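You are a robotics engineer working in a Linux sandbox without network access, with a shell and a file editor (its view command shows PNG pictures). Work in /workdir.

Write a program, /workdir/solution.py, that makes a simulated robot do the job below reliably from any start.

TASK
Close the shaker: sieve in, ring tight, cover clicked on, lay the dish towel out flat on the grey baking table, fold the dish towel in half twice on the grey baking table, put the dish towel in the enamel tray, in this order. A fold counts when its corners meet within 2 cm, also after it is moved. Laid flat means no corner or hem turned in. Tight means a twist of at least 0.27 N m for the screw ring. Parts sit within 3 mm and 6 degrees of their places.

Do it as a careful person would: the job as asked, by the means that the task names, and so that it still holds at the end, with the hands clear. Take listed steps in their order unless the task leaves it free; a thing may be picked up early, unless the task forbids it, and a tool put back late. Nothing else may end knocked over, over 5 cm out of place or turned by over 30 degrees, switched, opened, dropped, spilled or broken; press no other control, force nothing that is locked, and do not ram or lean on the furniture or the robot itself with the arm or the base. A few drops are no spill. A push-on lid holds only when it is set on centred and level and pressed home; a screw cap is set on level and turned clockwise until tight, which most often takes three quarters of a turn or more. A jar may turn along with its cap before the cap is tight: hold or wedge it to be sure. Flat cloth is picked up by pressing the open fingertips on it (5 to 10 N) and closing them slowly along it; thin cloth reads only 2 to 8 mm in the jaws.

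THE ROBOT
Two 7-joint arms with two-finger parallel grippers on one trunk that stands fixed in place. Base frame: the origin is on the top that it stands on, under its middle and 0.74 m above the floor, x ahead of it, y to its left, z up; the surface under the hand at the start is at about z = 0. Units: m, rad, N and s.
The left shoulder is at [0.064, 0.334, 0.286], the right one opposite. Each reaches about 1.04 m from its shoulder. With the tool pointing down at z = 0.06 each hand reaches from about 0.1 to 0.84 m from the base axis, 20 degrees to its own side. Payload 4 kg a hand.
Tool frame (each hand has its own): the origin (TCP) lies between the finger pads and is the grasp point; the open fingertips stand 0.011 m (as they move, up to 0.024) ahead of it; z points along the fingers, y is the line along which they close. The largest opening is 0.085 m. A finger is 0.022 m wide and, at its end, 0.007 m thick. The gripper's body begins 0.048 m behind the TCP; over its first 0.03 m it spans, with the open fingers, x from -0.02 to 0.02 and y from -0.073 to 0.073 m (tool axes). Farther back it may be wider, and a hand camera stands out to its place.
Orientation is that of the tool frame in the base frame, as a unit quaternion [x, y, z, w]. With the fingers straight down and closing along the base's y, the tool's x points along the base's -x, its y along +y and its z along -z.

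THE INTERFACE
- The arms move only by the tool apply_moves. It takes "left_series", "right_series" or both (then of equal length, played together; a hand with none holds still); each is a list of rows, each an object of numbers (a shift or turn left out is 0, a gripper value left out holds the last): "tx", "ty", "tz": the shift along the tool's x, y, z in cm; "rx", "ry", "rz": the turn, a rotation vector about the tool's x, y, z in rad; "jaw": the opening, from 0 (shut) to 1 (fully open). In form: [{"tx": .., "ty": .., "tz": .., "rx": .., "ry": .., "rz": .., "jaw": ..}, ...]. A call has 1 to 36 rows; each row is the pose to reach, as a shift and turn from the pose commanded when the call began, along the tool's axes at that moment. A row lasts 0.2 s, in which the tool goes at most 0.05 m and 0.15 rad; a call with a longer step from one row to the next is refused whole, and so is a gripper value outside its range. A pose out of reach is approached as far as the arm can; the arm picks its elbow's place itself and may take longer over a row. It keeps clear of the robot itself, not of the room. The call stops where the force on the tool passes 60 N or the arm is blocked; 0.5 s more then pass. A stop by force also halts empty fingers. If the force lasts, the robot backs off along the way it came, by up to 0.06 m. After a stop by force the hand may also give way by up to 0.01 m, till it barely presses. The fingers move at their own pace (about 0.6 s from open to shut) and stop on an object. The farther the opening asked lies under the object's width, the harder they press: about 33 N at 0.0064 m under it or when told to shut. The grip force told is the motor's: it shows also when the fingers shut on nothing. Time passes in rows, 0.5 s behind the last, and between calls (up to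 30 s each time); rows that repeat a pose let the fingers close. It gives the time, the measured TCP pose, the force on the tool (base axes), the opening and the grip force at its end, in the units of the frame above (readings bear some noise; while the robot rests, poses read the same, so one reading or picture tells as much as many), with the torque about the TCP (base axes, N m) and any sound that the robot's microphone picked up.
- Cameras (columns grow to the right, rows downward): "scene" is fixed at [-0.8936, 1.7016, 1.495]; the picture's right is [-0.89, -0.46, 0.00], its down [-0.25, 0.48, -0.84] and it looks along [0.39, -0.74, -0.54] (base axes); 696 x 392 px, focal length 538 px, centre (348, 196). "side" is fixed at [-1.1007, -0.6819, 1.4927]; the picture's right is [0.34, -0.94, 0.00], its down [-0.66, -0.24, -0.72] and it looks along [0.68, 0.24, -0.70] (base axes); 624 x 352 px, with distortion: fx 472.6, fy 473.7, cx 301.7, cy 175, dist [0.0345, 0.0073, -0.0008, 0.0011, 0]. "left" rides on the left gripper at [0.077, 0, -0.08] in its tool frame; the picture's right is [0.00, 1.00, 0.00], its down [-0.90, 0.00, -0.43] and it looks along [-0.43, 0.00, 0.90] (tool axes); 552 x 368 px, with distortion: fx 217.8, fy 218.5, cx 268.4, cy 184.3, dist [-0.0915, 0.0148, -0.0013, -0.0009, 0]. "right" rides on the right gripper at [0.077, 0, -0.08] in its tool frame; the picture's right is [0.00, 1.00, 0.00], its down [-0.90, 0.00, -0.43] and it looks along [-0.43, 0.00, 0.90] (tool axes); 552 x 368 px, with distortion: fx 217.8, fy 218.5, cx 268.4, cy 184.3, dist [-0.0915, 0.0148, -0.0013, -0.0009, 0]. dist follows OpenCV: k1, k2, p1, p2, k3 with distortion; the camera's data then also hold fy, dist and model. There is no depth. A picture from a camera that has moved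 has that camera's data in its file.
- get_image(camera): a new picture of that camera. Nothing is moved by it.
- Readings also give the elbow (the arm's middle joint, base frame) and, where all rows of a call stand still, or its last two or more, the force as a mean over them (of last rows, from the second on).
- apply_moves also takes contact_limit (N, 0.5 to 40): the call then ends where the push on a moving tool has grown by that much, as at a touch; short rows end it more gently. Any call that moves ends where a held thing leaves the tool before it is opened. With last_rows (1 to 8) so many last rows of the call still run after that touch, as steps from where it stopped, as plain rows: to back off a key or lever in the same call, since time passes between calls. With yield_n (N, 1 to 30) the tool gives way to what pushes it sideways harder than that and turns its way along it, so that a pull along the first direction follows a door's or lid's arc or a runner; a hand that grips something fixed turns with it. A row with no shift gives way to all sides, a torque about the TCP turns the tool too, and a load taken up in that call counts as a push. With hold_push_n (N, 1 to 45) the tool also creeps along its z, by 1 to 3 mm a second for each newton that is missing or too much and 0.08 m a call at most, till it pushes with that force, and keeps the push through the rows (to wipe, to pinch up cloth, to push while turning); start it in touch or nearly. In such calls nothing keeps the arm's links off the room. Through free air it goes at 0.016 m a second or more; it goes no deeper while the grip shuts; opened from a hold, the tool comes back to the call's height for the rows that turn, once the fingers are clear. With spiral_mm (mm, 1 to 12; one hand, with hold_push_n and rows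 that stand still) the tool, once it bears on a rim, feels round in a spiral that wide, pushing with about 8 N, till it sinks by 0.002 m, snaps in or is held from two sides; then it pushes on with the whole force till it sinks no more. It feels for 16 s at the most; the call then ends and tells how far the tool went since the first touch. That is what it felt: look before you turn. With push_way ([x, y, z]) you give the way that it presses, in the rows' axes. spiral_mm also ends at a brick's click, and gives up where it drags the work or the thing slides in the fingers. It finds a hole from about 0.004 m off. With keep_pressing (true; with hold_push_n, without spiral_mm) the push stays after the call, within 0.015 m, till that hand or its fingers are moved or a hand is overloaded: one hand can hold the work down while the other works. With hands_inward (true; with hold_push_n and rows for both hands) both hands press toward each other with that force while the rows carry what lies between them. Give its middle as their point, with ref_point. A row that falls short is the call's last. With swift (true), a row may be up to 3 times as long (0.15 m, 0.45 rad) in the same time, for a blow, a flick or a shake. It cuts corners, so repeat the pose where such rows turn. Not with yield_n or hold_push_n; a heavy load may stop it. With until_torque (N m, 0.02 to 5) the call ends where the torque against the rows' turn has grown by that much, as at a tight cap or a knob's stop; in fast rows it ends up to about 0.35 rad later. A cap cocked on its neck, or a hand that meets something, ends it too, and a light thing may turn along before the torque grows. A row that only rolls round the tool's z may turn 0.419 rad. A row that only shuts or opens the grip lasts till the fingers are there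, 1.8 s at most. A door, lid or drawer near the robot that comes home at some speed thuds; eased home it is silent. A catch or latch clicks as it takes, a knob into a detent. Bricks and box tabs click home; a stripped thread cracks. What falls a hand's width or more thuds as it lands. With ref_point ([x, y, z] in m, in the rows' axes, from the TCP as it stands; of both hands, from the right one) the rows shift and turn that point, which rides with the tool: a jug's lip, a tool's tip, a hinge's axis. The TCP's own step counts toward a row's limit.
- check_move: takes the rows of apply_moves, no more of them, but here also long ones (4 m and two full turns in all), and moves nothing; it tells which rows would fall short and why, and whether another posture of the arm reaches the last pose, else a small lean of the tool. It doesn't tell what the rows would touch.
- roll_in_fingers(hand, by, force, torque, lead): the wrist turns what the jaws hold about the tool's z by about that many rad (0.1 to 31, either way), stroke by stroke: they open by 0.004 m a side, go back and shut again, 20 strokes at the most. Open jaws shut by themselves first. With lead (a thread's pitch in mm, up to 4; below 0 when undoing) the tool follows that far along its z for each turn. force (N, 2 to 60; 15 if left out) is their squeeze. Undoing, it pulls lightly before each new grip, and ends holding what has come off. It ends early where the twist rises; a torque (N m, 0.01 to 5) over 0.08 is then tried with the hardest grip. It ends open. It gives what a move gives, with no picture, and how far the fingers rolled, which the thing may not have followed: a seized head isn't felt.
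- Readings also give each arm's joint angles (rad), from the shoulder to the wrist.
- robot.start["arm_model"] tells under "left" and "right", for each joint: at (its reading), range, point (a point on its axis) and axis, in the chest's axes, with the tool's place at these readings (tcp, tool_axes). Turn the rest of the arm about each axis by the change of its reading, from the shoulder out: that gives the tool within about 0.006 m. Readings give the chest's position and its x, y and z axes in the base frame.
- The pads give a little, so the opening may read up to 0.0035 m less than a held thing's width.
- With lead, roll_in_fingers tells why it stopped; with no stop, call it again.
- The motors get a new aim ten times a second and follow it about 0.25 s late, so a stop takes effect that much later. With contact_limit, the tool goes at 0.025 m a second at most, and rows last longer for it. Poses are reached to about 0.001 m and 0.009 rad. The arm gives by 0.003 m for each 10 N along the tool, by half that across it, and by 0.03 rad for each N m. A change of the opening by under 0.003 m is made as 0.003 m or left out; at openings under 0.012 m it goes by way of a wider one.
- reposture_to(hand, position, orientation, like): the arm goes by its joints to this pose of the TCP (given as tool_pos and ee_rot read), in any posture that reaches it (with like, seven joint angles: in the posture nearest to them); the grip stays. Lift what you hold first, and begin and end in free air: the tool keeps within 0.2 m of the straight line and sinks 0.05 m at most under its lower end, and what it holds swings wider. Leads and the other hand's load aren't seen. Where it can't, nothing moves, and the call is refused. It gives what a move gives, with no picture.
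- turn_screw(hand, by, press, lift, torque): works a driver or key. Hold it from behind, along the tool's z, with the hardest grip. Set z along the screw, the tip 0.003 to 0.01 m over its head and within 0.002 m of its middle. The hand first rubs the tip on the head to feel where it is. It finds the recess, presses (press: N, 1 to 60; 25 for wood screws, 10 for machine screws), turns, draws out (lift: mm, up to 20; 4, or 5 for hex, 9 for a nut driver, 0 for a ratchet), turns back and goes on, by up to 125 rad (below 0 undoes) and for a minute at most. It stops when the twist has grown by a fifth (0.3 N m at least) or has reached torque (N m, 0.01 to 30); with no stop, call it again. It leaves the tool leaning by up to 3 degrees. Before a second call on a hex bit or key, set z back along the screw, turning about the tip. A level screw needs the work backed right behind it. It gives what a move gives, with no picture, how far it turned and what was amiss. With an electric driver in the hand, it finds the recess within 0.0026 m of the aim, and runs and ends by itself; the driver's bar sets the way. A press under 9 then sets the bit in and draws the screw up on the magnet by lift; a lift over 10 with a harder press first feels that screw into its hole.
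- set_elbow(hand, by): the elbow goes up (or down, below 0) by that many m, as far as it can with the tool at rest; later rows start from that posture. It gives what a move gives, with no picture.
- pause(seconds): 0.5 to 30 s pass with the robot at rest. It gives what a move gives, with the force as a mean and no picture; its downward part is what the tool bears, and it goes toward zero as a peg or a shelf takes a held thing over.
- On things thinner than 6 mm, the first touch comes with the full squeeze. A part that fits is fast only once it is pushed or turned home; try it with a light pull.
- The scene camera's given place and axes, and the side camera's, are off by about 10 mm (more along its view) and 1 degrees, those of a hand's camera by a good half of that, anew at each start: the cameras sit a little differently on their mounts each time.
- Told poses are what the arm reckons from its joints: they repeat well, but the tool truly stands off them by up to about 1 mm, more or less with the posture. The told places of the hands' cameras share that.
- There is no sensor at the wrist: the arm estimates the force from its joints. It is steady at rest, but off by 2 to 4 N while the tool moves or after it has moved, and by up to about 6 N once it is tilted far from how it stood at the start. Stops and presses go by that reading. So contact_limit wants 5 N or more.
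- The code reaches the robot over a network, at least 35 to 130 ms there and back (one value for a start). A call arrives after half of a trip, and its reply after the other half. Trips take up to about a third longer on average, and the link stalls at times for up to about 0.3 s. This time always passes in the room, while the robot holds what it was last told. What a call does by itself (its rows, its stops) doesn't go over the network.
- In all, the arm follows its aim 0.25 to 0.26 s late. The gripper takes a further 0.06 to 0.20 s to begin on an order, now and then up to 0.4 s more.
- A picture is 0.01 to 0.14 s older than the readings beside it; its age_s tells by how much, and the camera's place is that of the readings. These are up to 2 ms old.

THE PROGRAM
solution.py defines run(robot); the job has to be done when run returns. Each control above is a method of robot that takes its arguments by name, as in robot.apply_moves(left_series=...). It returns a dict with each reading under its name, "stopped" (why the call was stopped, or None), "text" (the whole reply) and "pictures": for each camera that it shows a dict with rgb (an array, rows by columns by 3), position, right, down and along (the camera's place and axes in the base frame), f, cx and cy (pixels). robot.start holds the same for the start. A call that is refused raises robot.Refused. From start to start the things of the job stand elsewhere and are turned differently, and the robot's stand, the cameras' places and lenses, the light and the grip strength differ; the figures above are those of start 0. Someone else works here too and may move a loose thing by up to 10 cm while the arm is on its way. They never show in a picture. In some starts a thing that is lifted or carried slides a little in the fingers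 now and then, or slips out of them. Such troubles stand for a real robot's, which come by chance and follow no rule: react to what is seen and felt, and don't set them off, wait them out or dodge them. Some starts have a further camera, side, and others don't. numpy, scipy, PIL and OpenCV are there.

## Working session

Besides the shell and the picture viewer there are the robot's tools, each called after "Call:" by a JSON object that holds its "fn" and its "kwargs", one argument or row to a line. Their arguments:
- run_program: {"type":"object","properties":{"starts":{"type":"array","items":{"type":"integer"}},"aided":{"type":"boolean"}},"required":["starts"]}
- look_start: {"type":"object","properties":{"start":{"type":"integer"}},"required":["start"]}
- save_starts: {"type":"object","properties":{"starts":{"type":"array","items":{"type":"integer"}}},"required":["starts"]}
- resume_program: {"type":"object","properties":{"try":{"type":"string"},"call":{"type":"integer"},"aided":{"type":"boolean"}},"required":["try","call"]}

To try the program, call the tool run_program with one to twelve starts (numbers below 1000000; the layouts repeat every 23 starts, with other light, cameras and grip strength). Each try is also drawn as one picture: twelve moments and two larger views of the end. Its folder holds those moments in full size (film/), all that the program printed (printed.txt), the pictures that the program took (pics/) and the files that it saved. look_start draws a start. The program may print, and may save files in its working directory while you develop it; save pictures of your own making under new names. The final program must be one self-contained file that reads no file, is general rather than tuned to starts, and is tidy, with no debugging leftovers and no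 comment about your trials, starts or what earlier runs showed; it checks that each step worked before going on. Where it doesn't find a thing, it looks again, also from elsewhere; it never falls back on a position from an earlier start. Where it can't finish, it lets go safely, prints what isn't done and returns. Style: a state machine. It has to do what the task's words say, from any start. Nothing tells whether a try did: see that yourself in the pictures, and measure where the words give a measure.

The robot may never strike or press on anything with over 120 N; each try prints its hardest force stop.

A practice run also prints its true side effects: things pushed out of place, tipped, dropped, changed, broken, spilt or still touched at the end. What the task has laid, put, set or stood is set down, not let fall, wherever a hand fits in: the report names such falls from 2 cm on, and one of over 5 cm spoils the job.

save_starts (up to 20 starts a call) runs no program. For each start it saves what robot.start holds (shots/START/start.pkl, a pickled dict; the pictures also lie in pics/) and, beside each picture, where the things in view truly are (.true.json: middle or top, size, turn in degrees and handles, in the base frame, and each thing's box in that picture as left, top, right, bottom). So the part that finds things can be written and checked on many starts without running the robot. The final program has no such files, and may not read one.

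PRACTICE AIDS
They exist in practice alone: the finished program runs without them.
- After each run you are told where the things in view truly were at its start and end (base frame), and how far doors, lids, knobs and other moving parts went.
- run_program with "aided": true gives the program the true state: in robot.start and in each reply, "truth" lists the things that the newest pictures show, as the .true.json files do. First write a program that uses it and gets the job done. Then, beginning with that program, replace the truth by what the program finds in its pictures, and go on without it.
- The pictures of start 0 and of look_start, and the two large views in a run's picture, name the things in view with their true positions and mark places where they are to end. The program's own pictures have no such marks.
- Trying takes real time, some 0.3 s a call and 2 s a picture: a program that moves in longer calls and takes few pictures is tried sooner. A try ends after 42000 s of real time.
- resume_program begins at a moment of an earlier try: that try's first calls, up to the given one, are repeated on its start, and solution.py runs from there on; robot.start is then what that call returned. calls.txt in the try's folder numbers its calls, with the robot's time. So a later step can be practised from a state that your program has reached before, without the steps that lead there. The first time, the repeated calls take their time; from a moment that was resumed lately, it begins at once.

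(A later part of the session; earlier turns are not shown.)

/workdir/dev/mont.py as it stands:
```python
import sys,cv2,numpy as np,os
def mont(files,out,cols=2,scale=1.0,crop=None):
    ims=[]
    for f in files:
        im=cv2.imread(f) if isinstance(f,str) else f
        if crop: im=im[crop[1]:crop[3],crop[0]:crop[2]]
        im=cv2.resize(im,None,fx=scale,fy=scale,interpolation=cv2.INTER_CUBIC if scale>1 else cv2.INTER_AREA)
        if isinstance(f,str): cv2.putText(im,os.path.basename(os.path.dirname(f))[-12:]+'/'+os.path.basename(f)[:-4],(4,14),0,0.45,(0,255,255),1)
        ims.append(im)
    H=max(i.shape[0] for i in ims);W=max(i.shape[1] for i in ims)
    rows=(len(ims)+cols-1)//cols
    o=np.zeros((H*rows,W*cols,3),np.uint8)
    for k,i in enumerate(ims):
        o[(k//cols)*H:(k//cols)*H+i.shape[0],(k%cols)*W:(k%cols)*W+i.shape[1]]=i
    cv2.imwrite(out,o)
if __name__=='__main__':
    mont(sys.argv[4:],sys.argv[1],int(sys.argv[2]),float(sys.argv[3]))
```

```bash
cd /workdir && cat src/d_shaker.py dev/hooks.py dev/build.py dev/last.sh dev/off.py
```

```text
# ---------------------------------------------------------------- closing the shaker

def upright(axis):
    """The turn that takes the vertical to this axis."""
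    return turned(unit(np.cross(Z, axis)) * math.acos(min(1.0, axis[2])))


def grip_place(part, base, axis, axes):
    """Where the TCP stands when the lowest corners of the pads are at the part's grip height."""
    width, height = part.grip
    lean = axes[:, 0] @ axis
    crossing = -np.clip(0.014 * lean, -0.007, 0.007)
    return base + axis * (height + (0.011 - abs(crossing)) * abs(lean)) - axes @ [crossing, 0, tip_ahead(width)]


class Shaker:
    """The right hand fetches the parts; the left one holds the can while they are screwed and pressed on."""

    CARRY = 0.175               # height of the TCP above everything on the board
    PLAY = 0.022                # how much wider than a part the jaws come down
    TWIST = 0.45                # N m, with a margin over what counts as tight
    LEFT_REST = vec(0.45, 0.40, 0.25), down(0.25 * PI, 0.5)

    def __init__(self, arms, eyes):
        self.arms, self.eyes = arms, eyes
        self.board, self.can = None, None
        self.loose, self.fitted = {}, []    # poses of the parts that lie about; the parts on the can
        self.carried = None                 # the part in the right hand and its pose in the tool's frame
        self.way_out = None                 # how the left hand gets away from the can that it holds

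    # -- seeing

    def find_board(self):
        for spot in ((0.27, 0.0), (0.45, -0.3), (0.3, -0.6), (0.5, 0.1)):
            self.arms.reposture('right', vec(*spot, 0.23), down(heading(spot - SHOULDER['right'][:2]) + 1.15 * PI, LOOK_DOWN))
            view = self.eyes.look('right')
            board = Board.rough(view)
            if board:
                return board, view
        raise Failed('the board with the shaker was not found')

    def prepare(self):
        """Find the board and calibrate both cameras on it, then find the parts."""
        self.arms.reposture('left', *self.LEFT_REST)
        left = [self.eyes.look('left')]
        self.board, first = self.find_board()
        views = [first] + self.views_round(((0.12, -0.02, 0.18), 1.85, 0.55), ((0, -0.1, 0.19), 1.5, LOOK_DOWN),
                                           ((-0.01, -0.04, 0.2), 1.1, 0.3))
        self.board = calibrate(views)
        self.arms.travel('right', self.board.centre + vec(0.03, -0.1, 0.2), down(1.4 * PI, LOOK_DOWN))
        for offset, yaw, pitch in (((0.2, 0.02, 0.17), 0.1, 0.6), ((0.22, -0.03, 0.12), 0, 1.2)):
            left.append(self.eyes.look_from('left', self.board.centre + offset, down(yaw * PI, pitch)))
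        calibrate(left, self.board)
        self.arms.travel('left', *self.LEFT_REST)
        self.find_parts(views + [self.eyes.look('right')])

    def views_round(self, *stations):
        load = self.carried and self.carried[0].solid(*self.carried[1])
        return [self.eyes.look_from('right', self.board.centre + offset, down(yaw * PI, pitch), load)
                for offset, yaw, pitch in stations]

    def survey(self, turn=0):
        """Look over the board and its surroundings anew."""
        self.rise()
        stations = [((0.13, -0.03, 0.2), 1.5, LOOK_DOWN), ((0, -0.04, 0.2), 1.3, LOOK_DOWN), ((0.06, -0.12, 0.2), 1.5, LOOK_DOWN)]
        wider = [((0.2, 0.08, 0.22), 1.5, 0.3), ((0.2, -0.17, 0.22), 1.5, LOOK_DOWN)]
        self.find_parts(self.views_round(*(wider if turn else []), *stations), 0.21 + 0.09 * turn)

    def top(self):
        """The part whose rim shows best on top of the can."""
        return next((part for part in (COVER, RING, SIEVE) if part in self.fitted), CAN)

    def seat(self, part):
        return self.can + Z * (part.seat or 0)

    def find_parts(self, views, reach=0.21):
        places = grid(self.board.centre, reach, 0.003)
        self.can, self.loose = None, {}
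        top = self.top()
        bases = CAN.resting(self.board, places)[0] + Z * (top.seat or 0)
        bases = bases[sum(top.looks(bases, Z, view) for view in views) > 0.3 * len(views)]
        scores = top.evidence(bases, np.tile(Z, (len(bases), 1)), views) if len(bases) else np.zeros(1)
        if scores.max() < 0.42:
            return
        self.can = top.fit(bases[scores.argmax()], Z, views, slack=(0.002, 0.003))[0] - Z * (top.seat or 0)
        self.can[2] = bases[scores.argmax()][2] - (top.seat or 0)
        say('can', self.can, scores.max())  # DEV
        for part in (RING, COVER, SIEVE):
            if part not in self.fitted and not (self.carried and part is self.carried[0]):
                pose, score = search(part, self.board, views, places, self.others(part))
                if score > 0.42:
                    self.loose[part] = pose

    def others(self, part):
        return {CAN: (self.can, Z), **{p: pose for p, pose in self.loose.items() if p is not part}}

    def locate(self, part):
        """Make sure that the places of the can and of this part are known."""
        for turn in range(3):
            if self.can is not None and (part is CAN or part in self.loose):
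                return
            if turn < 2:
                self.survey(turn)
        raise Failed(f'the {(CAN if self.can is None else part).name} was not found')

    def sight_can(self, view, solids=()):
        """Update the can's place from a picture of its top; tells whether it is still there."""
        top = self.top()
        bases = grid(self.can, 0.012, 0.001) + Z * self.seat(top)[2]
        scores = top.evidence(bases, np.tile(Z, (len(bases), 1)), [view], solids)
        base, _, share = top.fit(bases[scores.argmax()], Z, [view], solids, (2, 1.5, 1.5), (0.001, 0.003))
        say('sight', top.name, base, 'score %.2f share %.2f' % (scores.max(), share), 'true', (thing(self.arms, 'shaker can') or {}).get('centre'))  # DEV
        self.can = at_height(base, self.can[2]) if scores.max() > 0.4 and share > 0.55 else None
        return self.can is not None

    def look_down_on_can(self):
        axes = down(1.25 * PI, LOOK_DOWN)
        self.rise()
        return self.eyes.look_from('right', self.can + Z * 0.165 - unit(axes[:, 0] * [1, 1, 0]) * 0.04, axes)

    def see_can(self):
        """Look straight down on the can, and search for it if it has been moved."""
        for _ in range(3):
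            self.locate(CAN)
            if self.sight_can(self.look_down_on_can()):
                return
        raise Failed('the can cannot be made out')

    # -- planning

    def room(self, position, axes, width, part=None):
        """Least distance of a hand from the can, the loose parts other than `part`, the board and the table."""
        centres, radii = hand_spheres(position, axes, width)
        gaps = [centres[:, 2] + 0.008, np.hypot(np.maximum(self.board.beyond(centres)[0], 0),
                                                np.maximum(centres[:, 2] - BOARD_TOP, 0)) + 0.008]
        for other, (base, axis) in self.others(part).items():
            if other is not part:
                top = base[2] + (0.11 if other is CAN else other.height + other.radius * norm(axis[:2]))
                gaps.append(np.hypot(np.maximum(norm((centres - base)[:, :2]) - other.radius, 0),
                                     np.maximum(centres[:, 2] - top, 0)))
        return (np.min(gaps, axis=0) - radii).min()

    def plan_grip(self, part, base, axis, usual=False):
        """A way to the part: high point, hover point, grip point and the hand's axes. None if there is none."""
        plans, width = [], part.grip[0] + self.PLAY
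        for yaw in np.arange(0.75, 2.3, 1 / 12) * PI:
            for pitch in (LOOK_DOWN,) if usual else (LOOK_DOWN, 0.2, 0.65, 0, 0.9):
                axes = upright(axis) @ down(yaw, pitch)
                goal = grip_place(part, base, axis, axes)
                hover = goal + axis * 0.045
                for back in (0, 0.12):
                    high = at_height(hover - axes[:, 2] * back, self.CARRY)
                    room = min(self.room(p, axes, width, part) for p in (goal, hover, 0.7 * hover + 0.3 * high, 0.3 * hover + 0.7 * high))
                    wrist = goal - axes[:, 2] * 0.3
                    crowding = max(0, 0.2 - norm((wrist - SHOULDER['left'])[:2]))
                    cost = (abs(yaw - 1.45 * PI) * 0.3 + (pitch != LOOK_DOWN) * 0.6 + abs(axes[2, 1]) * 3
                            + max(0, 0.008 - room) * 300 + crowding * 15 + back * (1 if crowding == 0 else -1))
                    if room > 0.004:
                        plans.append((cost, high, hover, goal, axes))
        for _, high, hover, goal, axes in sorted(plans, key=lambda plan: plan[0])[:30]:
            if self.arms.reaches('right', to(high, axes, width), to(hover), to(goal)):
                say('grip plan', part.name, 'cost %.2f' % _, 'z', axes[:, 2], 'x', axes[:, 0], 'room', self.room(goal, axes, width, part))  # DEV
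                return high, hover, goal, axes
        return None

    # -- handling

    def rise(self):
        place = self.arms.place('right')
        if place[2] < self.CARRY - 0.01:
            self.arms.move('right', to(at_height(place, self.CARRY)))

    def to_hub(self):
        self.rise()
        self.arms.travel('right', self.board.centre + vec(0.05, -0.05, self.CARRY), down(1.4 * PI, LOOK_DOWN))

    def check_hold(self):
        part = self.carried[0]
        if not part.grip[0] - 0.005 < self.arms.width('right') < 2 * part.radius + 0.003:
            self.carried = None
            raise Failed(f'the {part.name} is not in the jaws')

    def pick(self, part):
        """Take a part up from where it lies."""
        arms = self.arms
        self.locate(part)
        base, axis = self.loose[part]
        plan = self.plan_grip(part, base, axis)
        if plan is None:
            self.to_hub()
            plan = self.plan_grip(part, base, axis)
        if plan is None:
            del self.loose[part]
            raise Failed(f'no grip on the {part.name} is within reach')
        high, hover, goal, axes = plan
        del self.loose[part]
        arms.move('right', to(high, axes, part.grip[0] + self.PLAY), to(hover))
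        view, solids = self.eyes.look('right'), [CAN.solid(self.can, Z)]
        bases = grid(base, 0.006, 0.001) + Z * base[2]
        scores = part.evidence(bases, np.tile(axis, (len(bases), 1)), [view], solids)
        base, axis, share = part.fit(bases[scores.argmax()], axis, [view], solids, (2, 1.5), (0.001, 0.01))
        say('hover', part.name, base, 'score %.2f share %.2f' % (scores.max(), share), 'true', (thing(arms, part) or {}).get('centre'))  # DEV
        if scores.max() < 0.35 or share < 0.5:
            arms.move('right', to(high))
            raise Failed(f'the {part.name} is not where it lay')
        goal = grip_place(part, base, axis, axes)
        arms.move('right', to(goal + axis * 0.02))
        if arms.feel('right', goal - arms.place('right'), 9) and norm(arms.place('right') - goal) > 0.003:
            arms.move('right', to(hover), to(high))
            raise Failed(f'the fingers came down on the {part.name}')
        arms.go({'right': to(goal, width=part.grip[0] + 0.005)}, {'right': to(width=part.grip[0] - 0.006), 'rows': 2})
        frame = arms.axes('right')
        self.carried = part, (frame.T @ (base - arms.place('right')) * [1, 0, 1], unit(frame.T @ axis * [1, 0, 1]))
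        self.check_hold()
        arms.move('right', to(hover), to(high))
        self.check_hold()

    def put_aside(self):
        """Set the carried part down flat on a free spot."""
        arms, (part, held) = self.arms, self.carried
        self.locate(CAN)
        spots = grid(self.board.centre, 0.2, 0.01)
        beyond = self.board.beyond(spots)[0]
        spots = spots[(beyond < -0.02) | (beyond > part.radius + 0.02)]
        free = np.min([norm((spots - base)[:, :2]) - other.radius * (2 if other is CAN else 1)
                       for other, (base, _) in self.others(part).items()], axis=0)
        cost = norm(spots - self.board.centre - vec(0.04, -0.03, 0)) - 4 * np.minimum(free, 0.075) + (spots[:, 0] < 0.09)
        pitch = math.atan2(held[1][0], -held[1][2])
        self.rise()
        arms.move('right', to(self.board.centre + vec(0.05, -0.04, self.CARRY), down(1.45 * PI, pitch)))
        for spot in spots[np.argsort(cost)[:40:2]]:
            base = part.resting(self.board, spot)[0]
            for yaw in (1.5, 1.25, 1.75, 1.0):
                axes = down(yaw * PI, pitch)
                goal = base - axes @ held[0]
                way = to(at_height(goal, self.CARRY), axes), to(goal + Z * 0.008)
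                if self.room(goal, axes, part.grip[0] + self.PLAY, part) > 0.006 and arms.reaches('right', *way):
                    arms.move('right', *way)
                    self.check_hold()
                    arms.feel('right', -Z * 0.014)
                    self.let_go()
                    self.loose[part] = base, Z
                    return
        raise Failed(f'there is no free spot for the {part.name}')

    def let_go(self):
        self.arms.leave({'right': to(width=self.arms.width('right') + 0.014), 'rows': 3})
        self.carried = None
        self.arms.leave({'right': to(at_height(self.arms.place('right'), self.CARRY))})

    def fetch(self, part):
        """Take a part up in the usual grip, in which the camera looks down its axis."""
        for _ in range(3):
            self.locate(part)
            level = self.loose[part][1][2] > 0.998
            self.pick(part)
            axis = self.carried[1][1]
            if level and abs(math.atan2(axis[0], -axis[2]) - LOOK_DOWN) < 0.05 and abs(self.arms.width('right') - part.grip[0]) < 0.003:
                return
            self.put_aside()
        raise Failed(f'the {part.name} could not be gripped squarely')

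    def set_on(self, lands):
        """Set the carried part on the can, where its underside should come to rest `lands` above the can's."""
        arms = self.arms
        for yaw in (1.25, 1.5, 1.1, 1.35):
            self.locate(CAN)
            part, (offset, axis) = self.carried
            axes = down(yaw * PI, LOOK_DOWN)
            stand = self.can + Z * 0.112 - unit(axes[:, 0] * [1, 1, 0]) * 0.062 - axes @ offset
            arms.move('right', to(at_height(arms.place('right'), self.CARRY)), to(at_height(stand, self.CARRY), axes), to(stand), to())
            self.check_hold()
            view, place, frame = self.eyes.look('right'), arms.place('right'), arms.axes('right')
            base, seen, share = part.fit(place + frame @ offset, frame @ axis, [view], (), (6, 3, 2, 1.5), (0.002, 0.02))
            say('held', part.name, frame.T @ (base - place), 'was', offset, frame.T @ seen, share)  # DEV
            if share > 0.5:
                offset = frame.T @ (base - place)
                self.carried = part, (offset, axis)
            if not self.sight_can(view, [part.solid(base, seen)]):
                continue
            goal = self.can + Z * lands - axes @ offset
            above = at_height(goal, self.can[2] + 0.104 - (axes @ offset)[2] - (0.012 if part is SIEVE else 0))
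            arms.move('right', to(at_height(goal, stand[2])), to(above))
            arms.settle('right', above, axes)
            touched = arms.feel('right', goal - arms.place('right') - Z * 0.009)
            short = (arms.place('right') - goal)[2]
            say('set', part.name, touched, 'short', short, 'off', (arms.place('right') - goal)[:2], 'true', thing(arms, part), thing(arms, 'shaker can'))  # DEV
            if touched and short < 0.003:
                self.let_go()
                return
        raise Failed(f'the {part.name} does not go on')

    def mount(self, part, lands):
        """Fetch a part, set it on the can and see that it sits there."""
        self.fetch(part)
        self.set_on(lands)
        self.fitted.append(part)
        base, _, share = part.fit(self.can + Z * lands, Z, [self.look_down_on_can()], (), (4, 2, 1.5), (0.005, 0.003))
        say('sits', part.name, base - self.can - Z * lands, share, 'true', thing(self.arms, part), thing(self.arms, 'shaker can'))  # DEV
        if share < 0.55 or norm((base - self.can)[:2]) > 0.004:
            try:
                self.see_can()
            except Failed:
                self.fitted.remove(part)
                raise Failed(f'the {part.name} does not sit on the can') from None

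    def hold_can(self):
        """The left hand takes the can low down from the side."""
        arms, ways = self.arms, []
        self.arms.move('right', to(at_height(arms.place('right'), self.CARRY + 0.02), down(1.1 * PI, 0.2)))
        arms.travel('left', self.can + vec(0.17, 0.03, 0.14), down(0.05 * PI, 1.1), OPEN)
        for angle in (0, -0.15, 0.2, -0.3, 0.4, 0.7, -0.5, 1.0):
            axes, out = down(angle, 1.4), turned(Z * angle)[:, 0]
            goal = at_height(self.can + out * 0.004, 0.046)
            way = [goal + out * 0.1 + Z * 0.05, goal + out * 0.065 + Z * 0.003, goal]
            room = min(self.room(p, axes, OPEN, CAN) for p in way + [(way[1] + goal) / 2])
            ways.append((max(0, 0.012 - room), len(ways), way, axes))
        for lack, _, way, axes in sorted(ways):
            if lack < 0.009 and arms.reaches('left', *[to(p, axes) for p in way]):
                arms.move('left', *[to(p, axes) for p in way[:2]])
                if arms.feel('left', way[2] - arms.place('left'), 10) and norm(arms.place('left') - way[2]) > 0.01:
                    arms.move('left', to(way[1]), to(way[0]))
                    raise Failed('the left hand met something on its way to the can')
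                arms.go({'left': to(way[2], width=0.062), 'rows': 2}, {'left': to(width=0.046), 'rows': 2})
                self.way_out = way[1::-1]
                if abs(arms.width('left') - 2 * CAN.radius) > 0.004:
                    raise Failed('the left hand missed the can')
                if not self.sight_can(self.eyes.look('right')):
                    raise Failed('the can is not in sight')
                return
        raise Failed('the left hand cannot reach the can')

    def release_can(self):
        if self.way_out:
            self.arms.leave({'left': to(width=OPEN), 'rows': 3})
            self.arms.move('left', *[to(p) for p in self.way_out])
            self.way_out = None
        self.arms.travel('left', *self.LEFT_REST)

    # -- steps

    def put_sieve_in(self):
        if SIEVE not in self.fitted:
            self.mount(SIEVE, SIEVE.seat)

    def screw_ring_on(self):
        arms = self.arms
        if RING not in self.fitted:
            self.mount(RING, RING.seat + 0.0045)
        else:
            self.see_can()
        self.hold_can()
        goal = self.can + Z * (RING.seat + 0.006 + tip_ahead(RING.grip[0]))
        arms.move('right', to(goal + Z * 0.04, down(PI), 0.078), to(goal))
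        arms.settle('right', goal, down(PI))
        turn = 0
        while turn < 20:
            text = arms.call('roll_in_fingers', hand='right', by=12, force=20, torque=self.TWIST, lead=3)['text']
            turn += number_after('fingers rolled:', text)
            say('true', thing(arms, RING), thing(arms, 'shaker can'))  # DEV
            if 'torque asked' in text:
                break
        arms.leave({'right': to(width=0.08)})
        arms.leave({'right': to(at_height(goal, self.CARRY))})
        self.eyes.look('left')  # DEV
        self.release_can()
        if 'torque asked' not in text or turn < 3:
            raise Failed('the ring did not come tight')

    def click_cover_on(self):
        arms = self.arms
        if COVER not in self.fitted:
            self.mount(COVER, COVER.seat + 0.007)
        else:
            self.see_can()
        self.hold_can()
        axes = down(1.1 * PI)
        home = self.seat(COVER) + Z * (COVER.height + tip_ahead(0.016))
        arms.move('right', to(home + Z * 0.04, axes, 0.016), to(home + Z * 0.014))
        arms.feel('right', -Z * 0.018)
        snapped = self.press_home()
        short = (arms.place('right') - home)[2]
        arms.leave({'right': to(at_height(home, self.CARRY))})
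        self.eyes.look('left')  # DEV
        say('pressed', snapped, short, 'true', thing(arms, COVER), thing(arms, 'shaker can'))  # DEV
        self.release_can()
        if not snapped and short > 0.001:
            raise Failed('the cover did not click on')

    def press_home(self):
        """Press harder and harder, up to 55 N; tells whether the cover was heard to snap."""
        for push in (20, 36, 45, 50, 55):
            if push <= 45:
                reply = self.arms.call('apply_moves', right_series=[{}] * 6, hold_push_n=push)
            else:
                further = np.clip(0.03 * (push - self.arms.force('right')[2]), 0, 0.2)
                reply = self.arms.call('apply_moves', right_series=[{'tz': float(further)}] * 3)
            if any(word in reply['text'] for word in ('snap', 'click')):
                return True
        return False

    def recover(self):
        """After a failure: nothing in the hands, both clear of the can, and nothing taken for known."""
        if self.board is None:
            return
        if self.carried and self.arms.width('right') < self.carried[0].grip[0] - 0.005:
            self.carried = None
        self.arms.leave({'right': to(at_height(self.arms.place('right'), max(self.CARRY, self.arms.place('right')[2])))})
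        self.release_can()
        self.can = None
        if self.carried:
            self.put_aside()
            self.can = None


def number_after(label, text):
    return float(text.split(label)[1].split()[0]) if label in text else 0.0

def keep(arms, camera, picture, cam=None, tag=''):
    name='p%03d%s'%(arms.calls,camera[0])
    d=dict(picture); d['last']={k:v for k,v in arms.reading.items() if k not in('pictures','arm_model')}; d['truth']=arms.truth; d['cam']=camera
    if cam: d['mount']=cam.mount.copy(); d['grey']=cam.grey
    pickle.dump(d,open(name+'.pkl','wb'))
    cv2.imwrite(name+tag+'.png',picture['rgb'][:,:,::-1])
    if not tag: say(arms.calls,'pic',name)
def thing(arms,name):
    if not isinstance(name,str): name={'can':'shaker can','sieve':'sieve top','ring':'screw ring','cover':'dust cover'}[name.name]
    t=next((t for t in arms.truth or [] if t['name']==name),None)
    return t and {k:v for k,v in t.items() if k in('centre','tilt','own_corners','lies_open','yaw')}
    
def corners(arms):
    return np.array(thing(arms,'dish towel')['own_corners'])
def gaps(arms,tag):
    t=thing(arms,'dish towel')
    if not t: return say('GAPS',tag,'unseen')
    c=np.array(t['own_corners']); D=lambda i,j:int(1000*norm(c[i]-c[j]))
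    say('GAPS',tag,' '.join('(%d %d %d)'%tuple(np.round(p*1000)) for p in c),'01:%d 32:%d 03:%d 12:%d 02:%d 13:%d'%(D(0,1),D(3,2),D(0,3),D(1,2),D(0,2),D(1,3)),t.get('lies_open'))
def snap(eyes,tag,hands=HANDS):
    for h in hands:
        p=eyes.arms.call('get_image',camera=h)['pictures'][h]; keep(eyes.arms,h,p,eyes.cameras.get(h),tag)
    gaps(eyes.arms,tag)
import sys,glob,re
"usage: build.py [final] [test.py]"
parts=[open(f).read() for f in sorted(glob.glob('/workdir/src/[a-z]_*.py'))]
src=''.join(parts)
args=sys.argv[1:]
if 'final' in args:
    src=''.join(l for l in src.splitlines(True) if not l.rstrip().endswith('# DEV'))
    src=re.sub(r'\n{4,}','\n\n\n',src).rstrip()+'\n'
else:
    src+='\n'+open('/workdir/dev/hooks.py').read()
    for a in args: src+='\n'+open(a).read()
open('/workdir/solution.py','w').write(src)
compile(src,'solution.py','exec')
#!/bin/bash
# usage: last.sh COLS SCALE [glob]
d=$(ls -d /workdir/runs/* | tail -1); grep -vE "^[0-9]+ (apply|get_i|repos)" $d/log.txt | cut -c1-210 | tail -${N:-40}
python3 /workdir/dev/mont.py /workdir/v/m.png ${1:-3} ${2:-0.9} $d/${3:-p*}.png
import sys,glob,pickle,time
src=''.join(open(f).read() for f in sorted(glob.glob('/workdir/src/[a-z]_*.py')))
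exec(compile(src,'src','exec'))
_log.append(sys.stdout)
def load(f,cams):
    d=pickle.load(open(f,'rb')); h=d.get('cam') or {'l':'left','r':'right','s':'scene'}[os.path.basename(f)[4]]; L=d['last']
    tool=(np.array(L[h+'_tool_pos']),Rot.from_quat(L[h+'_ee_rot']).as_matrix(),L[h+'_gripper_width']) if h in HANDS else None
    v=View(d,cams.setdefault(h,Camera()),tool); v.truth={t['name']:t for t in d.get('truth') or []}; v.raw=d['rgb']; v.name=os.path.basename(f); v.hand=h
    return v
```

```bash
cd /workdir && cat dev/lib2.py | head -150; cat dev/t.py; cat dev/t_plan.py; ls runs; ls v
```

```text
import math, time, pickle, os
import numpy as np, cv2
from scipy.spatial.transform import Rotation as Rot
from scipy.optimize import least_squares
PI=math.pi
DOWN = np.diag([-1.0, 1.0, -1.0])
def rz(a): return Rot.from_rotvec([0,0,a]).as_matrix()
def ry(a): return Rot.from_rotvec([0,a,0]).as_matrix()
def rx(a): return Rot.from_rotvec([a,0,0]).as_matrix()
def down(yaw=0.0, pitch=0.0): return rz(yaw) @ DOWN @ ry(pitch)
def unit(v): v=np.array(v,float); return v/np.linalg.norm(v)
CAM_T=np.array([0.077,0,-0.08]); CAM_PITCH=0.4455
SH={'left':np.array([0.06,0.33]),'right':np.array([0.06,-0.33])}
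SG={'left':1,'right':-1}; OTHER={'left':'right','right':'left'}
def inward(h,pitch=PI/2,turn=0):
    "fingers toward the other arm, camera beneath; turn>0 points them toward +x"
    return down(PI+SG[h]*(PI/2+turn),-pitch)
def clearance(p,R):
    pts=[(p-R[:,2]*0.31,0.055),(p-R[:,2]*0.2,0.05),(p-R[:,2]*0.1,0.045),(p+R@[0.077,0,-0.08],0.025),(p+R@[0.06,0,-0.17],0.04),(p+R@[0,0.045,-0.06],0.015),(p+R@[0,-0.045,-0.06],0.015)]
    return min(min(np.hypot(max(0,0.405-c[0]),max(0,0.745-c[2])),0.73-c[0],c[2],c[1]+0.925)-r for c,r in pts)
def natyaw(h,p,yaw,bias=0):
    az=math.atan2(p[1]-SH[h][1],p[0]-SH[h][0])+PI+bias
    return az+((yaw-az+PI/2)%PI-PI/2)
class Kin:
    def __init__(s, start, h):
        m=start['arm_model'][h]; c=np.array(start['chest position'])
        s.at=np.array(m['at']); s.rng=np.array(m['range']); s.pt=np.array(m['point'])+c
        s.ax=np.array(m['axis']); s.ax/=np.linalg.norm(s.ax,axis=1)[:,None]
        s.tcp=np.array(m['tcp'])+c; s.R=Rot.from_matrix(np.array(m['tool_axes']).T).as_matrix()
    def fk(s,q):
        R=np.eye(3); t=np.zeros(3); pts=[]
        Rs=Rot.from_rotvec(s.ax*(np.array(q)-s.at)[:,None]).as_matrix()
        for i in range(7):
            pts.append(R@s.pt[i]+t)
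            t=t+R@(s.pt[i]-Rs[i]@s.pt[i]); R=R@Rs[i]
        return R@s.tcp+t, R@s.R, np.array(pts)
    def ik(s,p,R,seeds=3):
        best=None; rng=np.random.default_rng(0)
        az=math.atan2(p[1]-s.pt[0][1],p[0]-s.pt[0][0])
        for k in range(seeds):
            q0=np.array([az*s.ax[0][2],0.5,0,1.6,0,1.0,[0,2,-2][k%3]])
            lo,hi=s.rng[:,0]+0.05,s.rng[:,1]-0.05; lo[5]=0.05
            q0=np.clip(q0,lo+.01,hi-.01)
            def f(q):
                a,A,_=s.fk(q)
                return np.r_[(a-p)*10,Rot.from_matrix(A.T@R).as_rotvec()*3,q*[0,0.002,0.02,0,0.004,0,0.002]]
            r=least_squares(f,q0,bounds=(lo,hi))
            if best is None or r.cost<best.cost: best=r
        return best.x,np.linalg.norm(best.fun[:6])/10
def tip_ahead(w): return 0.011+0.013*(1-(w/0.085)**2)
def A(p=None,R=None,jaw=None): return (None if p is None else np.array(p,float),R,jaw)
class Bot:
    def __init__(s, robot):
        s.r = robot; s.last = robot.start; s.n=0
        st=robot.start if 'arm_model' in robot.start else pickle.load(open('/workdir/shots/0/start.pkl','rb'))
        s.kin={h:Kin(st,h) for h in('left','right')}
        s.truth=robot.start.get('truth'); s.f=open('log.txt','a',buffering=1)
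    def say(s,*a): print(*a,file=s.f)
    def thing(s,name): return next((t for t in s.truth if t['name']==name),None)
    def corners(s): return np.array(s.thing('dish towel')['own_corners'])
    def pose(s, h): return np.array(s.last[h+'_tool_pos']), Rot.from_quat(s.last[h+'_ee_rot']).as_matrix()
    def take(s, res):
        s.n+=1
        if 'left_tool_pos' in res: s.last = res
        if res.get('truth'): s.truth=res['truth']
        return res
    def log(s,tag,res,hs,t):
        s.say(s.n,tag,'t=%.1f(%d)'%(res['time'],time.time()-t),*['%s %s F%s w%.4f g%.0f'%(h[0],np.round(s.pose(h)[0],3).tolist(), res[h+'_force'], res[h+'_gripper_width'],res[h+'_gripper_force']) for h in hs])
        for l in res['text'].split('\n'):
            if not l.startswith(('time:','left_','right_','chest','left joints','right joints','stops so')): s.say('    |',l)
    def raw(s,**k):
        t=time.time(); res=s.take(s.r.apply_moves(**k)); s.log('raw',res,[h for h in('left','right') if h+'_series' in k],t); return res
    def go(s,*keys,step=0.046,turn=0.135,soft=0,**opts):
        hs=sorted({h for k in keys for h in k if h in SG})
        cur={h:s.pose(h) for h in hs}; rows={h:[] for h in hs}
        for ki,k in enumerate(keys):
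            seg={}; n=k.get('rows',1)
            for h in hs:
                p,R=cur[h]; q,Q,j=k.get(h,(None,None,None))
                q=p if q is None else q; Q=R if Q is None else Q
                rv=Rot.from_matrix(R.T@Q).as_rotvec(); seg[h]=(p,R,q,rv,j); cur[h]=(q,Q)
                n=max(n,math.ceil(max(np.linalg.norm(q-p)/k.get('step',step),np.linalg.norm(rv)/turn)))
            w=[1.0]*n
            if not soft and n>=3 and ki==len(keys)-1: w=w[:-1]+[0.7,0.3]
            if not soft and n>=3 and ki==0: w=[0.3,0.7]+w[1:]
            for u in np.cumsum(w)/sum(w):
                for h in hs:
                    p,R,q,rv,j=seg[h]; rows[h].append((p+(q-p)*u,R@Rot.from_rotvec(rv*u).as_matrix(),j))
        for h in hs if soft else []:
            p0,R0=s.pose(h); L=[(p0,R0,rows[h][0][2])]*(soft-1)+rows[h]+[rows[h][-1]]*(soft-1)
            rows[h]=[(np.mean([x[0] for x in L[i:i+soft]],0),Rot.from_matrix([x[1] for x in L[i:i+soft]]).mean().as_matrix(),L[i][2]) for i in range(len(L)-soft+1)]
        for h in hs:
            for p,R,j in rows[h]:
                if clearance(p,R)<0.01: raise RuntimeError('clearance %s %s %.3f'%(h,p,clearance(p,R)))
        n=len(rows[hs[0]]); size=math.ceil(n/math.ceil(n/36))
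        for k in range(0,n,size):
            args={}
            for h in hs:
                p0,R0=s.pose(h); out=[]
                for p,R,j in rows[h][k:k+size]:
                    d=dict(zip(('tx','ty','tz','rx','ry','rz'),map(float,np.r_[R0.T@(p-p0)*100,Rot.from_matrix(R0.T@R).as_rotvec()])))
                    if j is not None: d['jaw']=float(j)
                    out.append(d)
                args[h+'_series']=out
            t=time.time(); res=s.take(s.r.apply_moves(**args,**opts)); s.log('go',res,hs,t)
            if res['stopped'] and 'contact_limit' not in opts or 'out of reach' in res['text']:
                s.say(res['left_joint angles'],res['right_joint angles']); s.pic('scene','err'); raise RuntimeError('stopped')
        return res
    def jump(s,h,p,R):
        q,e=s.kin[h].ik(np.array(p,float),R); t=time.time()
        res=s.take(s.r.reposture_to(hand=h,position=[float(v) for v in p],orientation=Rot.from_matrix(R).as_quat().tolist(),like=q.tolist()))
        s.log('jump',res,[h],t); s.say('    q',np.round(q,2),round(e,4),res[h+'_joint angles'])
        return res
    def pic(s, cam, name=''):
        res=s.take(s.r.get_image(camera=cam)); name='p%03d%s%s'%(s.n,cam[0],name)
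        d=dict(res['pictures'][cam])
        d['last']={k:v for k,v in s.last.items() if k not in('pictures',)}; d['truth']=res.get('truth')
        pickle.dump(d,open(name+'.pkl','wb')); cv2.imwrite(name+'.png',d['rgb'][:,:,::-1])
        tw=s.thing('dish towel') if s.truth else None
        s.say(s.n,'pic',name,tw and {k:v for k,v in tw.items() if k not in('name','box','corners','centre')})
        return d
    def pinch(b,w=0.04,push=7,n=2,bias=0,via=True,**spots):
        S={h:(np.array(v[0])[:2],down(natyaw(h,v[0],v[1],bias*SG[h]))) for h,v in spots.items()}
        b.go({h:A([*xy,0.09],R,w/0.085) for h,(xy,R) in S.items()},{h:A([*xy,tip_ahead(w)+0.005],R) for h,(xy,R) in S.items()})
        b.raw(**{h+'_series':[{}]*2+[{'jaw':w/0.085*(1-i/n)} for i in range(1,n+1)] for h in S},hold_push_n=push)
    def fold(b,spots,d,D,w=0.04,inset=0.006,tilt=0.6,apex=0.12,reach=0.026,tag='',pics=True,bias=0.8):
        "spots: hem points; d: way of the fold; D: hem to hem"
        d=np.array([d[0],d[1],0.]); Z=np.array([0,0,1.]); ax=np.cross(Z,d)
        P={h:np.array([v[0],v[1],0.]) for h,v in spots.items()}
        R={h:down(natyaw(h,P[h]+d*D/2,math.atan2(d[1],d[0])+PI/2,SG[h]*bias)) for h in P}
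        T=lambda a:Rot.from_rotvec(ax*a).as_matrix()
        def snap(n):
            if pics:
                for h in P: b.pic(h,tag+n)
        b.go({h:A(P[h]+d*inset+Z*0.08,R[h],w/0.085) for h in P},{h:A(P[h]+d*inset+Z*(tip_ahead(w)+0.004)) for h in P})
        b.raw(**{h+'_series':[{}]*2+[{'jaw':0.2},{'jaw':0}] for h in P},hold_push_n=7); snap('shut')
        def tip(h,s,z,a): return A(P[h]+d*s+Z*z-T(a)@R[h][:,2]*0.024,T(a)@R[h],0)
        b.go({h:tip(h,inset+0.03,0.04,0) for h in P},{h:tip(h,D/2,apex,tilt/2) for h in P}); snap('apex')
        b.go({h:tip(h,D-reach-0.04,0.05,tilt) for h in P},{h:tip(h,D-reach,0.014,tilt) for h in P}); snap('end')
        b.go({h:A(jaw=0.25) for h in P},{h:A() for h in P}); snap('open')
        b.go({h:A(b.pose(h)[0]+d*0.03+Z*0.015) for h in P},{h:A(b.pose(h)[0]+d*0.04+Z*0.08) for h in P}); snap('free')
    def snap(b,n,hs=('left','right')):
        for h in hs: b.pic(h,n)
    def gaps(b,tag):
        c=b.corners(); b.say('GAPS',tag,{f'{i}{j}':np.round((c[i]-c[j])[:2]*1000).astype(int).tolist() for i,j in((0,1),(3,2),(0,3),(1,2),(0,2),(1,3))})
    def grip2(b,G,R,w,push=9,z=0.003,via=None):
        "G: where the lowest corner of each pad is to touch"
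        Z=np.array([0,0,1.]); P={}
        for h in G:
            x=R[h][:,0]; low=-np.sign(x[2])*x*0.011*min(1,abs(x[2])/0.1)
def pinch(arms,spots,w,push=7,z=0.004,rate=0.01):
    arms.go({h:to(at_height(p,0.07),R,w) for h,(p,R) in spots.items()},{h:to(at_height(p,tip_ahead(w)+z)) for h,(p,R) in spots.items()})
    js=[j/OPEN for j in np.arange(w-rate,0.008,-rate)]+[0]
    arms.call('apply_moves',**{h+'_series':[{}]*3+[{'jaw':float(j)} for j in js] for h in spots},hold_push_n=push)
def lay(arms,S):
    arms.go({h:to([0.55,SIDE[h]*S,0.40],inward(h,0.6)) for h in HANDS},{h:to([0.645,SIDE[h]*S,0.36],inward(h,0.5)) for h in HANDS},soft=3)
    arms.go(*[{h:to([x,SIDE[h]*S,z],inward(h,p)) for h in HANDS} for x,z,p in((0.645,0.32,0.5),(0.55,0.19,0.4),(0.38,0.06,0.1),(0.33,0.032,0))],soft=2)
def run(robot):
    arms=Arms(robot); e=Eyes(arms); snap(e,'start',['right'])
    c=corners(arms); c[:,2]=0; B=c[3]; u=unit(c[2]-B); n=np.cross(Z,u); n*=np.sign(n@(c[0]-B))
    pinch(arms,{'right':(B+u*0.012+n*0.006,down(heading(u)))},0.04); snap(e,'shut',['right'])
    arms.go({'right':to(at_height(arms.place('right'),0.07))},{'right':to([0.55,-0.15,0.2]),'left':to([0.45,0.2,0.2])},soft=2); snap(e,'up',['right'])
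    L=norm(arms.place('left')-arms.place('right'))
    lay(arms,0.215); snap(e,'laid')
    arms.go({'left':to(width=0.03),'right':to(at_height(arms.place('right'),0.028))})
    arms.call('apply_moves',right_series=[{}]*3+[{'jaw':j} for j in (0.12,0.24,0.36,0.48,0.6)],hold_push_n=6); snap(e,'spread')
    arms.leave({h:to(at_height(arms.place(h),0.08)) for h in HANDS}); snap(e,'free')
    arms.move('right',to([0.37,-0.22,0.08],down(PI*0.9,0.0),OPEN),to([0.40,-0.26,0.05],down(0.05*PI,0.9))) if 0 else None
exec(open('/workdir/dev/off.py').read())
sys.path.insert(0,'/workdir/dev'); from mont import mont
np.set_printoptions(precision=3,suppress=True)
cams={}
ims=[]
for fs in (['009_start0/p013rtop','009_start0/p014ltop'],['019_start0/p014ltop1','019_start0/p015rtop1'],['008_start0/p003rtop'],['021_start0/p016rtop2']):
    vs=[load('runs/'+f+'.pkl',cams) for f in fs]; t=time.time()
    p=Plan(vs,(0.48,0),(0.24,0.32)); o=Outline(p); print([t[0][:2] for t in o.tips()])
    if 'p003' not in fs[0]: c=o.corners(); print(c[:,:2].tolist(),o.bluntness(c),time.time()-t)
    im=cv2.applyColorMap(np.clip((p.dye+0.2)*200,0,255).astype(np.uint8),cv2.COLORMAP_TURBO)
    for q,tr in zip(((o.points-p.origin)*1000).astype(int),o.true): im[q[0],q[1]]=255*tr
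    ims+=[im]
for run in ('007_start0','007_start2'):
    fs=sorted(glob.glob('runs/%s/p*far.pkl'%run))
    for f in fs:
        n=int(os.path.basename(f)[1:4]); rays=[]
        for g in [f]+glob.glob('runs/%s/p%03d*.pkl'%(run,n+2))+glob.glob('runs/%s/p%03d*.pkl'%(run,n+4)):
            v=load(g,{}); L=pickle.load(open(g,'rb'))['last']; hold=np.array(L[OTHER[v.hand]+'_tool_pos'])
            rays.append(lowest_ray(v,hold if len(rays)<2 else meeting_point(rays,(1,1))))
            c=np.array(v.truth['dish towel']['own_corners']); c=c[c[:,2].argmin()]
            print(v.name,'true',c,'plane',rays[-1][2],end=' | ')
        print('\n   ->',meeting_point(rays[:2],(1,1))-c,meeting_point(rays[1:],(1,3))-c)
mont(ims,'v/m.png',2,1.2)
003_start0
004_start0
005_start0
005_start10
005_start2
005_start7
006_start0
006_start2
007_start0
007_start2
008_start0
009_start0
010_start0
011_start0
012_start0
013_start0
014_start0
015_start0
016_start0
017_start0
018_start0
019_start0
020_start0
021_start0
022_start0
023_start0
024_start0
025_start0
026_start0
027_start0
028_start11
028_start13
028_start16
028_start20
028_start21
028_start4
028_start8
028_start9
029_start16
029_start8
030_start8
031_start0
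032_start0
a.png
m.png
scene0.png
scene1.png
side0.png
side1.png
```

```bash
cd /workdir && cat src/c_parts.py; ls runs/007*; ls shots | head -30; ls shots/0 shots/0/pics; cat shots/0/pics/*scene*.true.json | head -c 3000
```

```text
# ---------------------------------------------------------------- the board and the shaker's parts

BOARD_TOP = 0.012


class Board:
    """The wooden board under the shaker. Its outline also serves to calibrate the hand cameras."""

    def __init__(self, values):
        self.values = values
        self.centre, self.axes, self.half = vec(*values[:2], 0), turned(Z * values[2]), np.array(values[3:5])

    def beyond(self, points):
        """How far points lie outside the board (below 0: inside), and the way out."""
        local = ((points - self.centre) @ self.axes)[..., :2]
        corner = 0.012
        excess = np.abs(local) - self.half + corner
        way = np.where((excess > 0).any(axis=-1, keepdims=True), unit(np.maximum(excess, 0)),
                       excess == excess.max(axis=-1, keepdims=True)) * np.sign(local)
        distance = norm(np.maximum(excess, 0)) + np.minimum(excess.max(axis=-1), 0) - corner
        return distance, way @ self.axes[:, :2].T

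    def outline(self, view):
        points, tangents = [], []
        for quarter in range(4):
            out, along = (self.axes @ turned(Z * quarter * PI / 2)).T[:2]
            depth, span = self.half[quarter % 2], self.half[1 - quarter % 2] - 0.018
            middle = self.centre + out * depth
            height = 0.001 if (view.told - middle) @ out > 0 else BOARD_TOP - 0.001
            points.append(middle + Z * height + np.linspace(-span, span, 30)[:, None] * along)
            tangents.append(np.tile(along, (30, 1)))
        return np.concatenate(points), np.concatenate(tangents), np.ones(120, bool)

    @staticmethod
    def rough(view):
        """The board as the largest wood-coloured patch on the table, or None."""
        wood = (view.yellowness > 0.3) & (view.redness > 0.08) & (view.redness < view.yellowness)
        for patch in blobs(cv2.morphologyEx(wood.astype(np.uint8), cv2.MORPH_OPEN, np.ones((3, 3))), 40)[:3]:
            points = view.on_plane(pixels_of(patch), BOARD_TOP)[:, :2].astype(np.float32)
            centre, size, angle = cv2.minAreaRect(points)
            if 0.1 < min(size) and max(size) < 0.35 and -0.1 < centre[0] < WALL_X and WALL_Y < centre[1] < 0.5:
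                return Board(vec(*centre, math.radians(angle), size[0] / 2, size[1] / 2))
        return None


def calibrate(views, board=None):
    """Fit the mount of the views' camera, and the board unless it is given, to the board's outline."""
    camera = views[0].camera
    start = board or next((b for b in map(Board.rough, views) if b), None)
    if start is None:
        raise Failed('the board is not in view')

    def outline(values, view):
        camera.mount = values[:6]
        return Board(values[6:]).outline(view)

    def prior(values):
        return np.r_[values[:6] / ([0.01] * 3 + [0.02] * 3), (values[6:] - start.values) * (1e5 if board else 10)]

    sights = [(v, v.yellowness.clip(0, 0.5), v.clear(margin=12)) for v in views]
    values, share = fit_outline(np.r_[camera.mount, start.values], outline, sights, (16, 8, 4, 2), prior, 0.06)
    sights = [(v, v.colour[..., 2].copy(), v.clear(margin=5)) for v in views]
    values, share = fit_outline(values, outline, sights, (2, 1.5), prior, 0.03)
    camera.mount = values[:6]
    say('calibrate', values, share)  # DEV
    if share < 0.5:
        camera.mount = np.zeros(6)
        raise Failed("the board's outline does not fit")
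    return Board(values[6:])


class Part:
    """A round part. Its pose is the middle of its underside and its axis.

    rims: (radius, height) of the circles that show as edges; foot: radius it stands on;
    grip: (width, height of the fingertips); seat: height of its underside over the can's when it is home."""

    def __init__(self, name, radius, height, rims, foot, grip=None, seat=None):
        self.name, self.radius, self.height, self.rims = name, radius, height, rims
        self.foot, self.grip, self.seat = foot, grip, seat

    def resting(self, board, points):
        """The poses in which the part lies at these places: on the board, on the table or across the edge."""
        beyond, way = board.beyond(points)
        tilt = np.full(beyond.shape, 0.4)
        for _ in range(6):
            span = self.foot + (beyond - self.height / 2 * np.sin(tilt)) / np.cos(tilt)
            tilt = np.arcsin(np.clip(BOARD_TOP / np.maximum(span, 1e-3), 0, 0.6))
        tilt = np.where((beyond > 0) & (beyond < self.foot) & (self is not CAN), tilt, 0)[..., None]
        axis = Z * np.cos(tilt) + way * np.sin(tilt)
        height = np.where(beyond[..., None] <= 0, BOARD_TOP, self.foot * np.sin(tilt))
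        return (points - axis * self.height / 2) * [1, 1, 0] + Z * height, axis

    def slack(self, board, base):
        """How far the height and the tilt of a resting part may differ from what its place suggests."""
        on_edge = -0.007 < board.beyond(base)[0] < self.foot + 0.005 and self is not CAN
        return (0.004, 0.15) if on_edge else (0.001, 0.003)

    def circle(self, base, axis, radius, height, count):
        """Points and tangents of a circle round the axis; base and axis may be arrays of poses."""
        first = unit(np.cross(Y, axis))[..., None, :]
        second = np.cross(axis[..., None, :], first)
        angles = np.linspace(0, 2 * PI, count, endpoint=False)[:, None]
        radial = first * np.cos(angles) + second * np.sin(angles)
        return (base + axis * height)[..., None, :] + radial * radius, second * np.cos(angles) - first * np.sin(angles)

    def solid(self, base, axis):
        return np.concatenate([self.circle(base, axis, self.radius, h, 12)[0] for h in (0, self.height)])

    def outline(self, base, axis, view, count=48):
        """The part's rim; of two rims, what lies outside the other as the view sees it."""
        circles = [self.circle(base, axis, radius, height, count) for radius, height in self.rims]
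        shows = [np.ones(points.shape[:-1], bool) for points, _ in circles]
        for own, other in ((0, 1), (1, 0)) if len(circles) == 2 else ():
            points, (radius, height) = circles[own][0], self.rims[other]
            sight = view.place - points
            rise = (height - self.rims[own][1]) / np.maximum((sight * axis[..., None, :]).sum(axis=-1), 1e-3)
            shows[own] = norm(points + sight * rise[..., None] - (base + axis * height)[..., None, :]) > radius + 0.0005
        return (*(np.concatenate(both, axis=-2) for both in zip(*circles)), np.concatenate(shows, axis=-1))

    def image(self, view):
        return view.colour[..., 1].copy() if self is RING else view.colour

    def looks(self, base, axis, view):
        """How well the colours inside the outline suit the part, from 0 to 1."""
        radius = {RING: 0.026, CAN: 0.025}.get(self, 0.6 * self.rims[0][0])
        pixels = view.project(self.circle(base, axis, radius, self.height, 8)[0])
        red, yellow, level = (sample(image, pixels) for image in (view.redness, view.yellowness, view.level))
        if self is RING:
            return np.clip((red - np.maximum(yellow, 0) - 0.2) / 0.3, 0, 1).mean(axis=-1)
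        suits = np.clip((0.35 - np.abs(yellow) - np.abs(red)) / 0.15, 0, 1)
        if self is COVER:
            suits = suits * np.clip((level - 0.4) / 0.5, 0, 1) * np.clip(1.3 - 6 * level.std(axis=-1), 0, 1)[..., None]
        if self is SIEVE:
            suits = suits * np.clip((1.3 - level) / 0.5, 0.2, 1) * np.clip(level / 0.15, 0, 1)
        return suits.mean(axis=-1)

    def evidence(self, bases, axes, views, solids=()):
        """For each pose, how well the pictures bear it out, from 0 to 1."""
        total = weight = 0
        for view in views:
            points, along, shows = self.outline(bases, axes, view, 20)
            pixels, normals = outward(view, points, along)
            shows = shows * sample(view.clear(solids), pixels)
            image = cv2.GaussianBlur(self.image(view), (0, 0), 0.8)
            fall = sample(image, pixels - 1.5 * normals) - sample(image, pixels + 1.5 * normals)
            contrast = np.maximum(fall, 0) if self is RING else norm(fall)
            total += (contrast / (contrast + 0.1) * shows).sum(axis=-1) * self.looks(bases, axes, view)
            weight += shows.sum(axis=-1)
        return total / (weight + 6)

    def fit(self, base, axis, views, solids=(), reaches=(3, 2, 1.5), slack=(0.005, 0.1)):
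        """Refine a pose; slack is how far its height and its tilt may be off. Also tells the share of edges found."""
        def pose(values):
            return values[:3], unit(axis + vec(*values[3:] * 10, 0))

        def prior(values):
            return (values - np.r_[base, 0, 0]) / [0.02, 0.02, slack[0], slack[1] / 10, slack[1] / 10] * 2

        values, share = fit_outline(np.r_[base, 0, 0], lambda v, view: self.outline(*pose(v), view),
                                    [(v, self.image(v), v.clear(solids)) for v in views], reaches, prior)
        return (*pose(values), share)


CAN = Part('can', 0.028, 0.085, [(0.0263, 0.085)], 0.028)
SIEVE = Part('sieve', 0.026, 0.019, [(0.02, 0.018), (0.026, 0.0073)], 0.023, (0.040, 0.0102), 0.079)
RING = Part('ring', 0.0305, 0.015, [(0.0302, 0.0138)], 0.0305, (0.061, 0.002), 0.075)
COVER = Part('cover', 0.0245, 0.013, [(0.0241, 0.0122)], 0.0245, (0.049, 0.0025), 0.0895)


def grid(centre, reach, step):
    offsets = np.arange(-reach, reach + step / 2, step)
    return np.stack(np.meshgrid(centre[0] + offsets, centre[1] + offsets, [0.0]), axis=-1).reshape(-1, 3)


def search(part, board, views, places, others):
    """The best resting pose of a part among these places, clear of the other parts, and its evidence."""
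    for other, (base, _) in others.items():
        places = places[norm((places - base)[:, :2]) > part.radius + other.radius - 0.006]
    solids = [other.solid(*pose) for other, pose in others.items()]
    bases, axes = part.resting(board, places)
    likely = sum(part.looks(bases, axes, view) for view in views) > 0.3 * len(views)
    if not likely.any():
        return None, 0
    bases, axes = bases[likely], axes[likely]
    scores = part.evidence(bases, axes, views, solids)
    best = scores.argmax()
    far = norm(bases - bases[best]) > 0.02; runner = scores[far].max(initial=0)  # DEV
    base, axis, share = part.fit(bases[best], axes[best], views, solids, slack=part.slack(board, bases[best]))
    say('search', part.name, base, axis, 'score %.2f next %.2f share %.2f' % (scores[best], runner, share))  # DEV
    return (base, axis), scores[best]

runs/007_start0:
calls.txt
film
film.png
log.txt
p003rheap.pkl
p003rheap.png
p007lfar.pkl
p007lfar.png
p009lside.pkl
p009lside.png
p011lnear.pkl
p011lnear.png
p013lgot.pkl
p013lgot.png
p015rfar.pkl
p015rfar.png
p017rside.pkl
p017rside.png
p019rnear.pkl
p019rnear.png
p021rgot.pkl
p021rgot.png
p023lfar.pkl
p023lfar.png
p025lside.pkl
p025lside.png
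p027lnear.pkl
p027lnear.png
p029lgot.pkl
p029lgot.png
p031ldiag.pkl
p031ldiag.png
p032rdiag.pkl
p032rdiag.png
p033sdiag.pkl
p033sdiag.png
p035llaid.pkl
p035llaid.png
p036rlaid.pkl
p036rlaid.png
p037slaid.pkl
p037slaid.png
pics
printed.txt
solution.py

runs/007_start2:
calls.txt
film
film.png
log.txt
p003rheap.pkl
p003rheap.png
p007lfar.pkl
p007lfar.png
p009lside.pkl
p009lside.png
p011lnear.pkl
p011lnear.png
p013lgot.pkl
p013lgot.png
p015rfar.pkl
p015rfar.png
p017rside.pkl
p017rside.png
p019rnear.pkl
p019rnear.png
p021rgot.pkl
p021rgot.png
p023lfar.pkl
p023lfar.png
p025lside.pkl
p025lside.png
p027lnear.pkl
p027lnear.png
p029lgot.pkl
p029lgot.png
p031ldiag.pkl
p031ldiag.png
p032rdiag.pkl
p032rdiag.png
p033sdiag.pkl
p033sdiag.png
p035llaid.pkl
p035llaid.png
p036rlaid.pkl
p036rlaid.png
p037slaid.pkl
p037slaid.png
pics
printed.txt
solution.py
0
1
10
11
12
13
14
15
16
17
18
19
2
20
21
22
3
4
5
6
7
8
9
shots/0:
pics
start.pkl

shots/0/pics:
000_left.json
000_left.png
000_left.true.json
000_right.json
000_right.png
000_right.true.json
000_scene.json
000_scene.png
000_scene.true.json
000_side.json
000_side.png
000_side.true.json
{"time_s": 0.0, "things": [{"name": "sieve top", "centre": [0.218, 0.227, 0.022], "size": [0.052, 0.052, 0.019], "yaw": -108.0, "tilt": 0, "foot_top_z": [0.012, 0.031], "box": [277, 255, 288, 264]}, {"name": "screw ring", "centre": [0.04, 0.197, 0.02], "size": [0.061, 0.061, 0.015], "yaw": 28.0, "tilt": 0, "foot_top_z": [0.012, 0.027], "box": [315, 263, 329, 275]}, {"name": "dust cover", "centre": [0.08, 0.115, 0.019], "size": [0.049, 0.049, 0.013], "yaw": -90.0, "tilt": 0, "foot_top_z": [0.012, 0.025], "box": [318, 251, 329, 260]}, {"name": "dish towel", "centre": [0.241, -0.214, 0.027], "corners": [[0.115, -0.237, 0.003], [0.339, -0.291, 0.001], [0.323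, -0.165, 0.029], [0.103, -0.17, 0.003]], "top_z": 0.088, "own_corners": [[0.339, -0.291, 0.001], [0.203, -0.223, 0.001], [0.115, -0.237, 0.003], [0.339, -0.244, 0.043]], "lies_open": 0.16, "box": [309, 193, 354, 224]}, {"name": "grey baking table", "top": [0.33, -0.23, 0.0], "size": [1.39, 0.8], "yaw": 90.0}, {"name": "towel tray", "top": [0.156, -0.574, 0.004], "size": [0.244, 0.304], "yaw": -103.0}, {"name": "enamel tray", "centre": [0.156, -0.574, 0.014], "size": [0.25, 0.31, 0.028], "yaw": -103.0, "tilt": 0, "foot_top_z": [0.0, 0.028], "box": [341, 165, 412, 202]}]}
```

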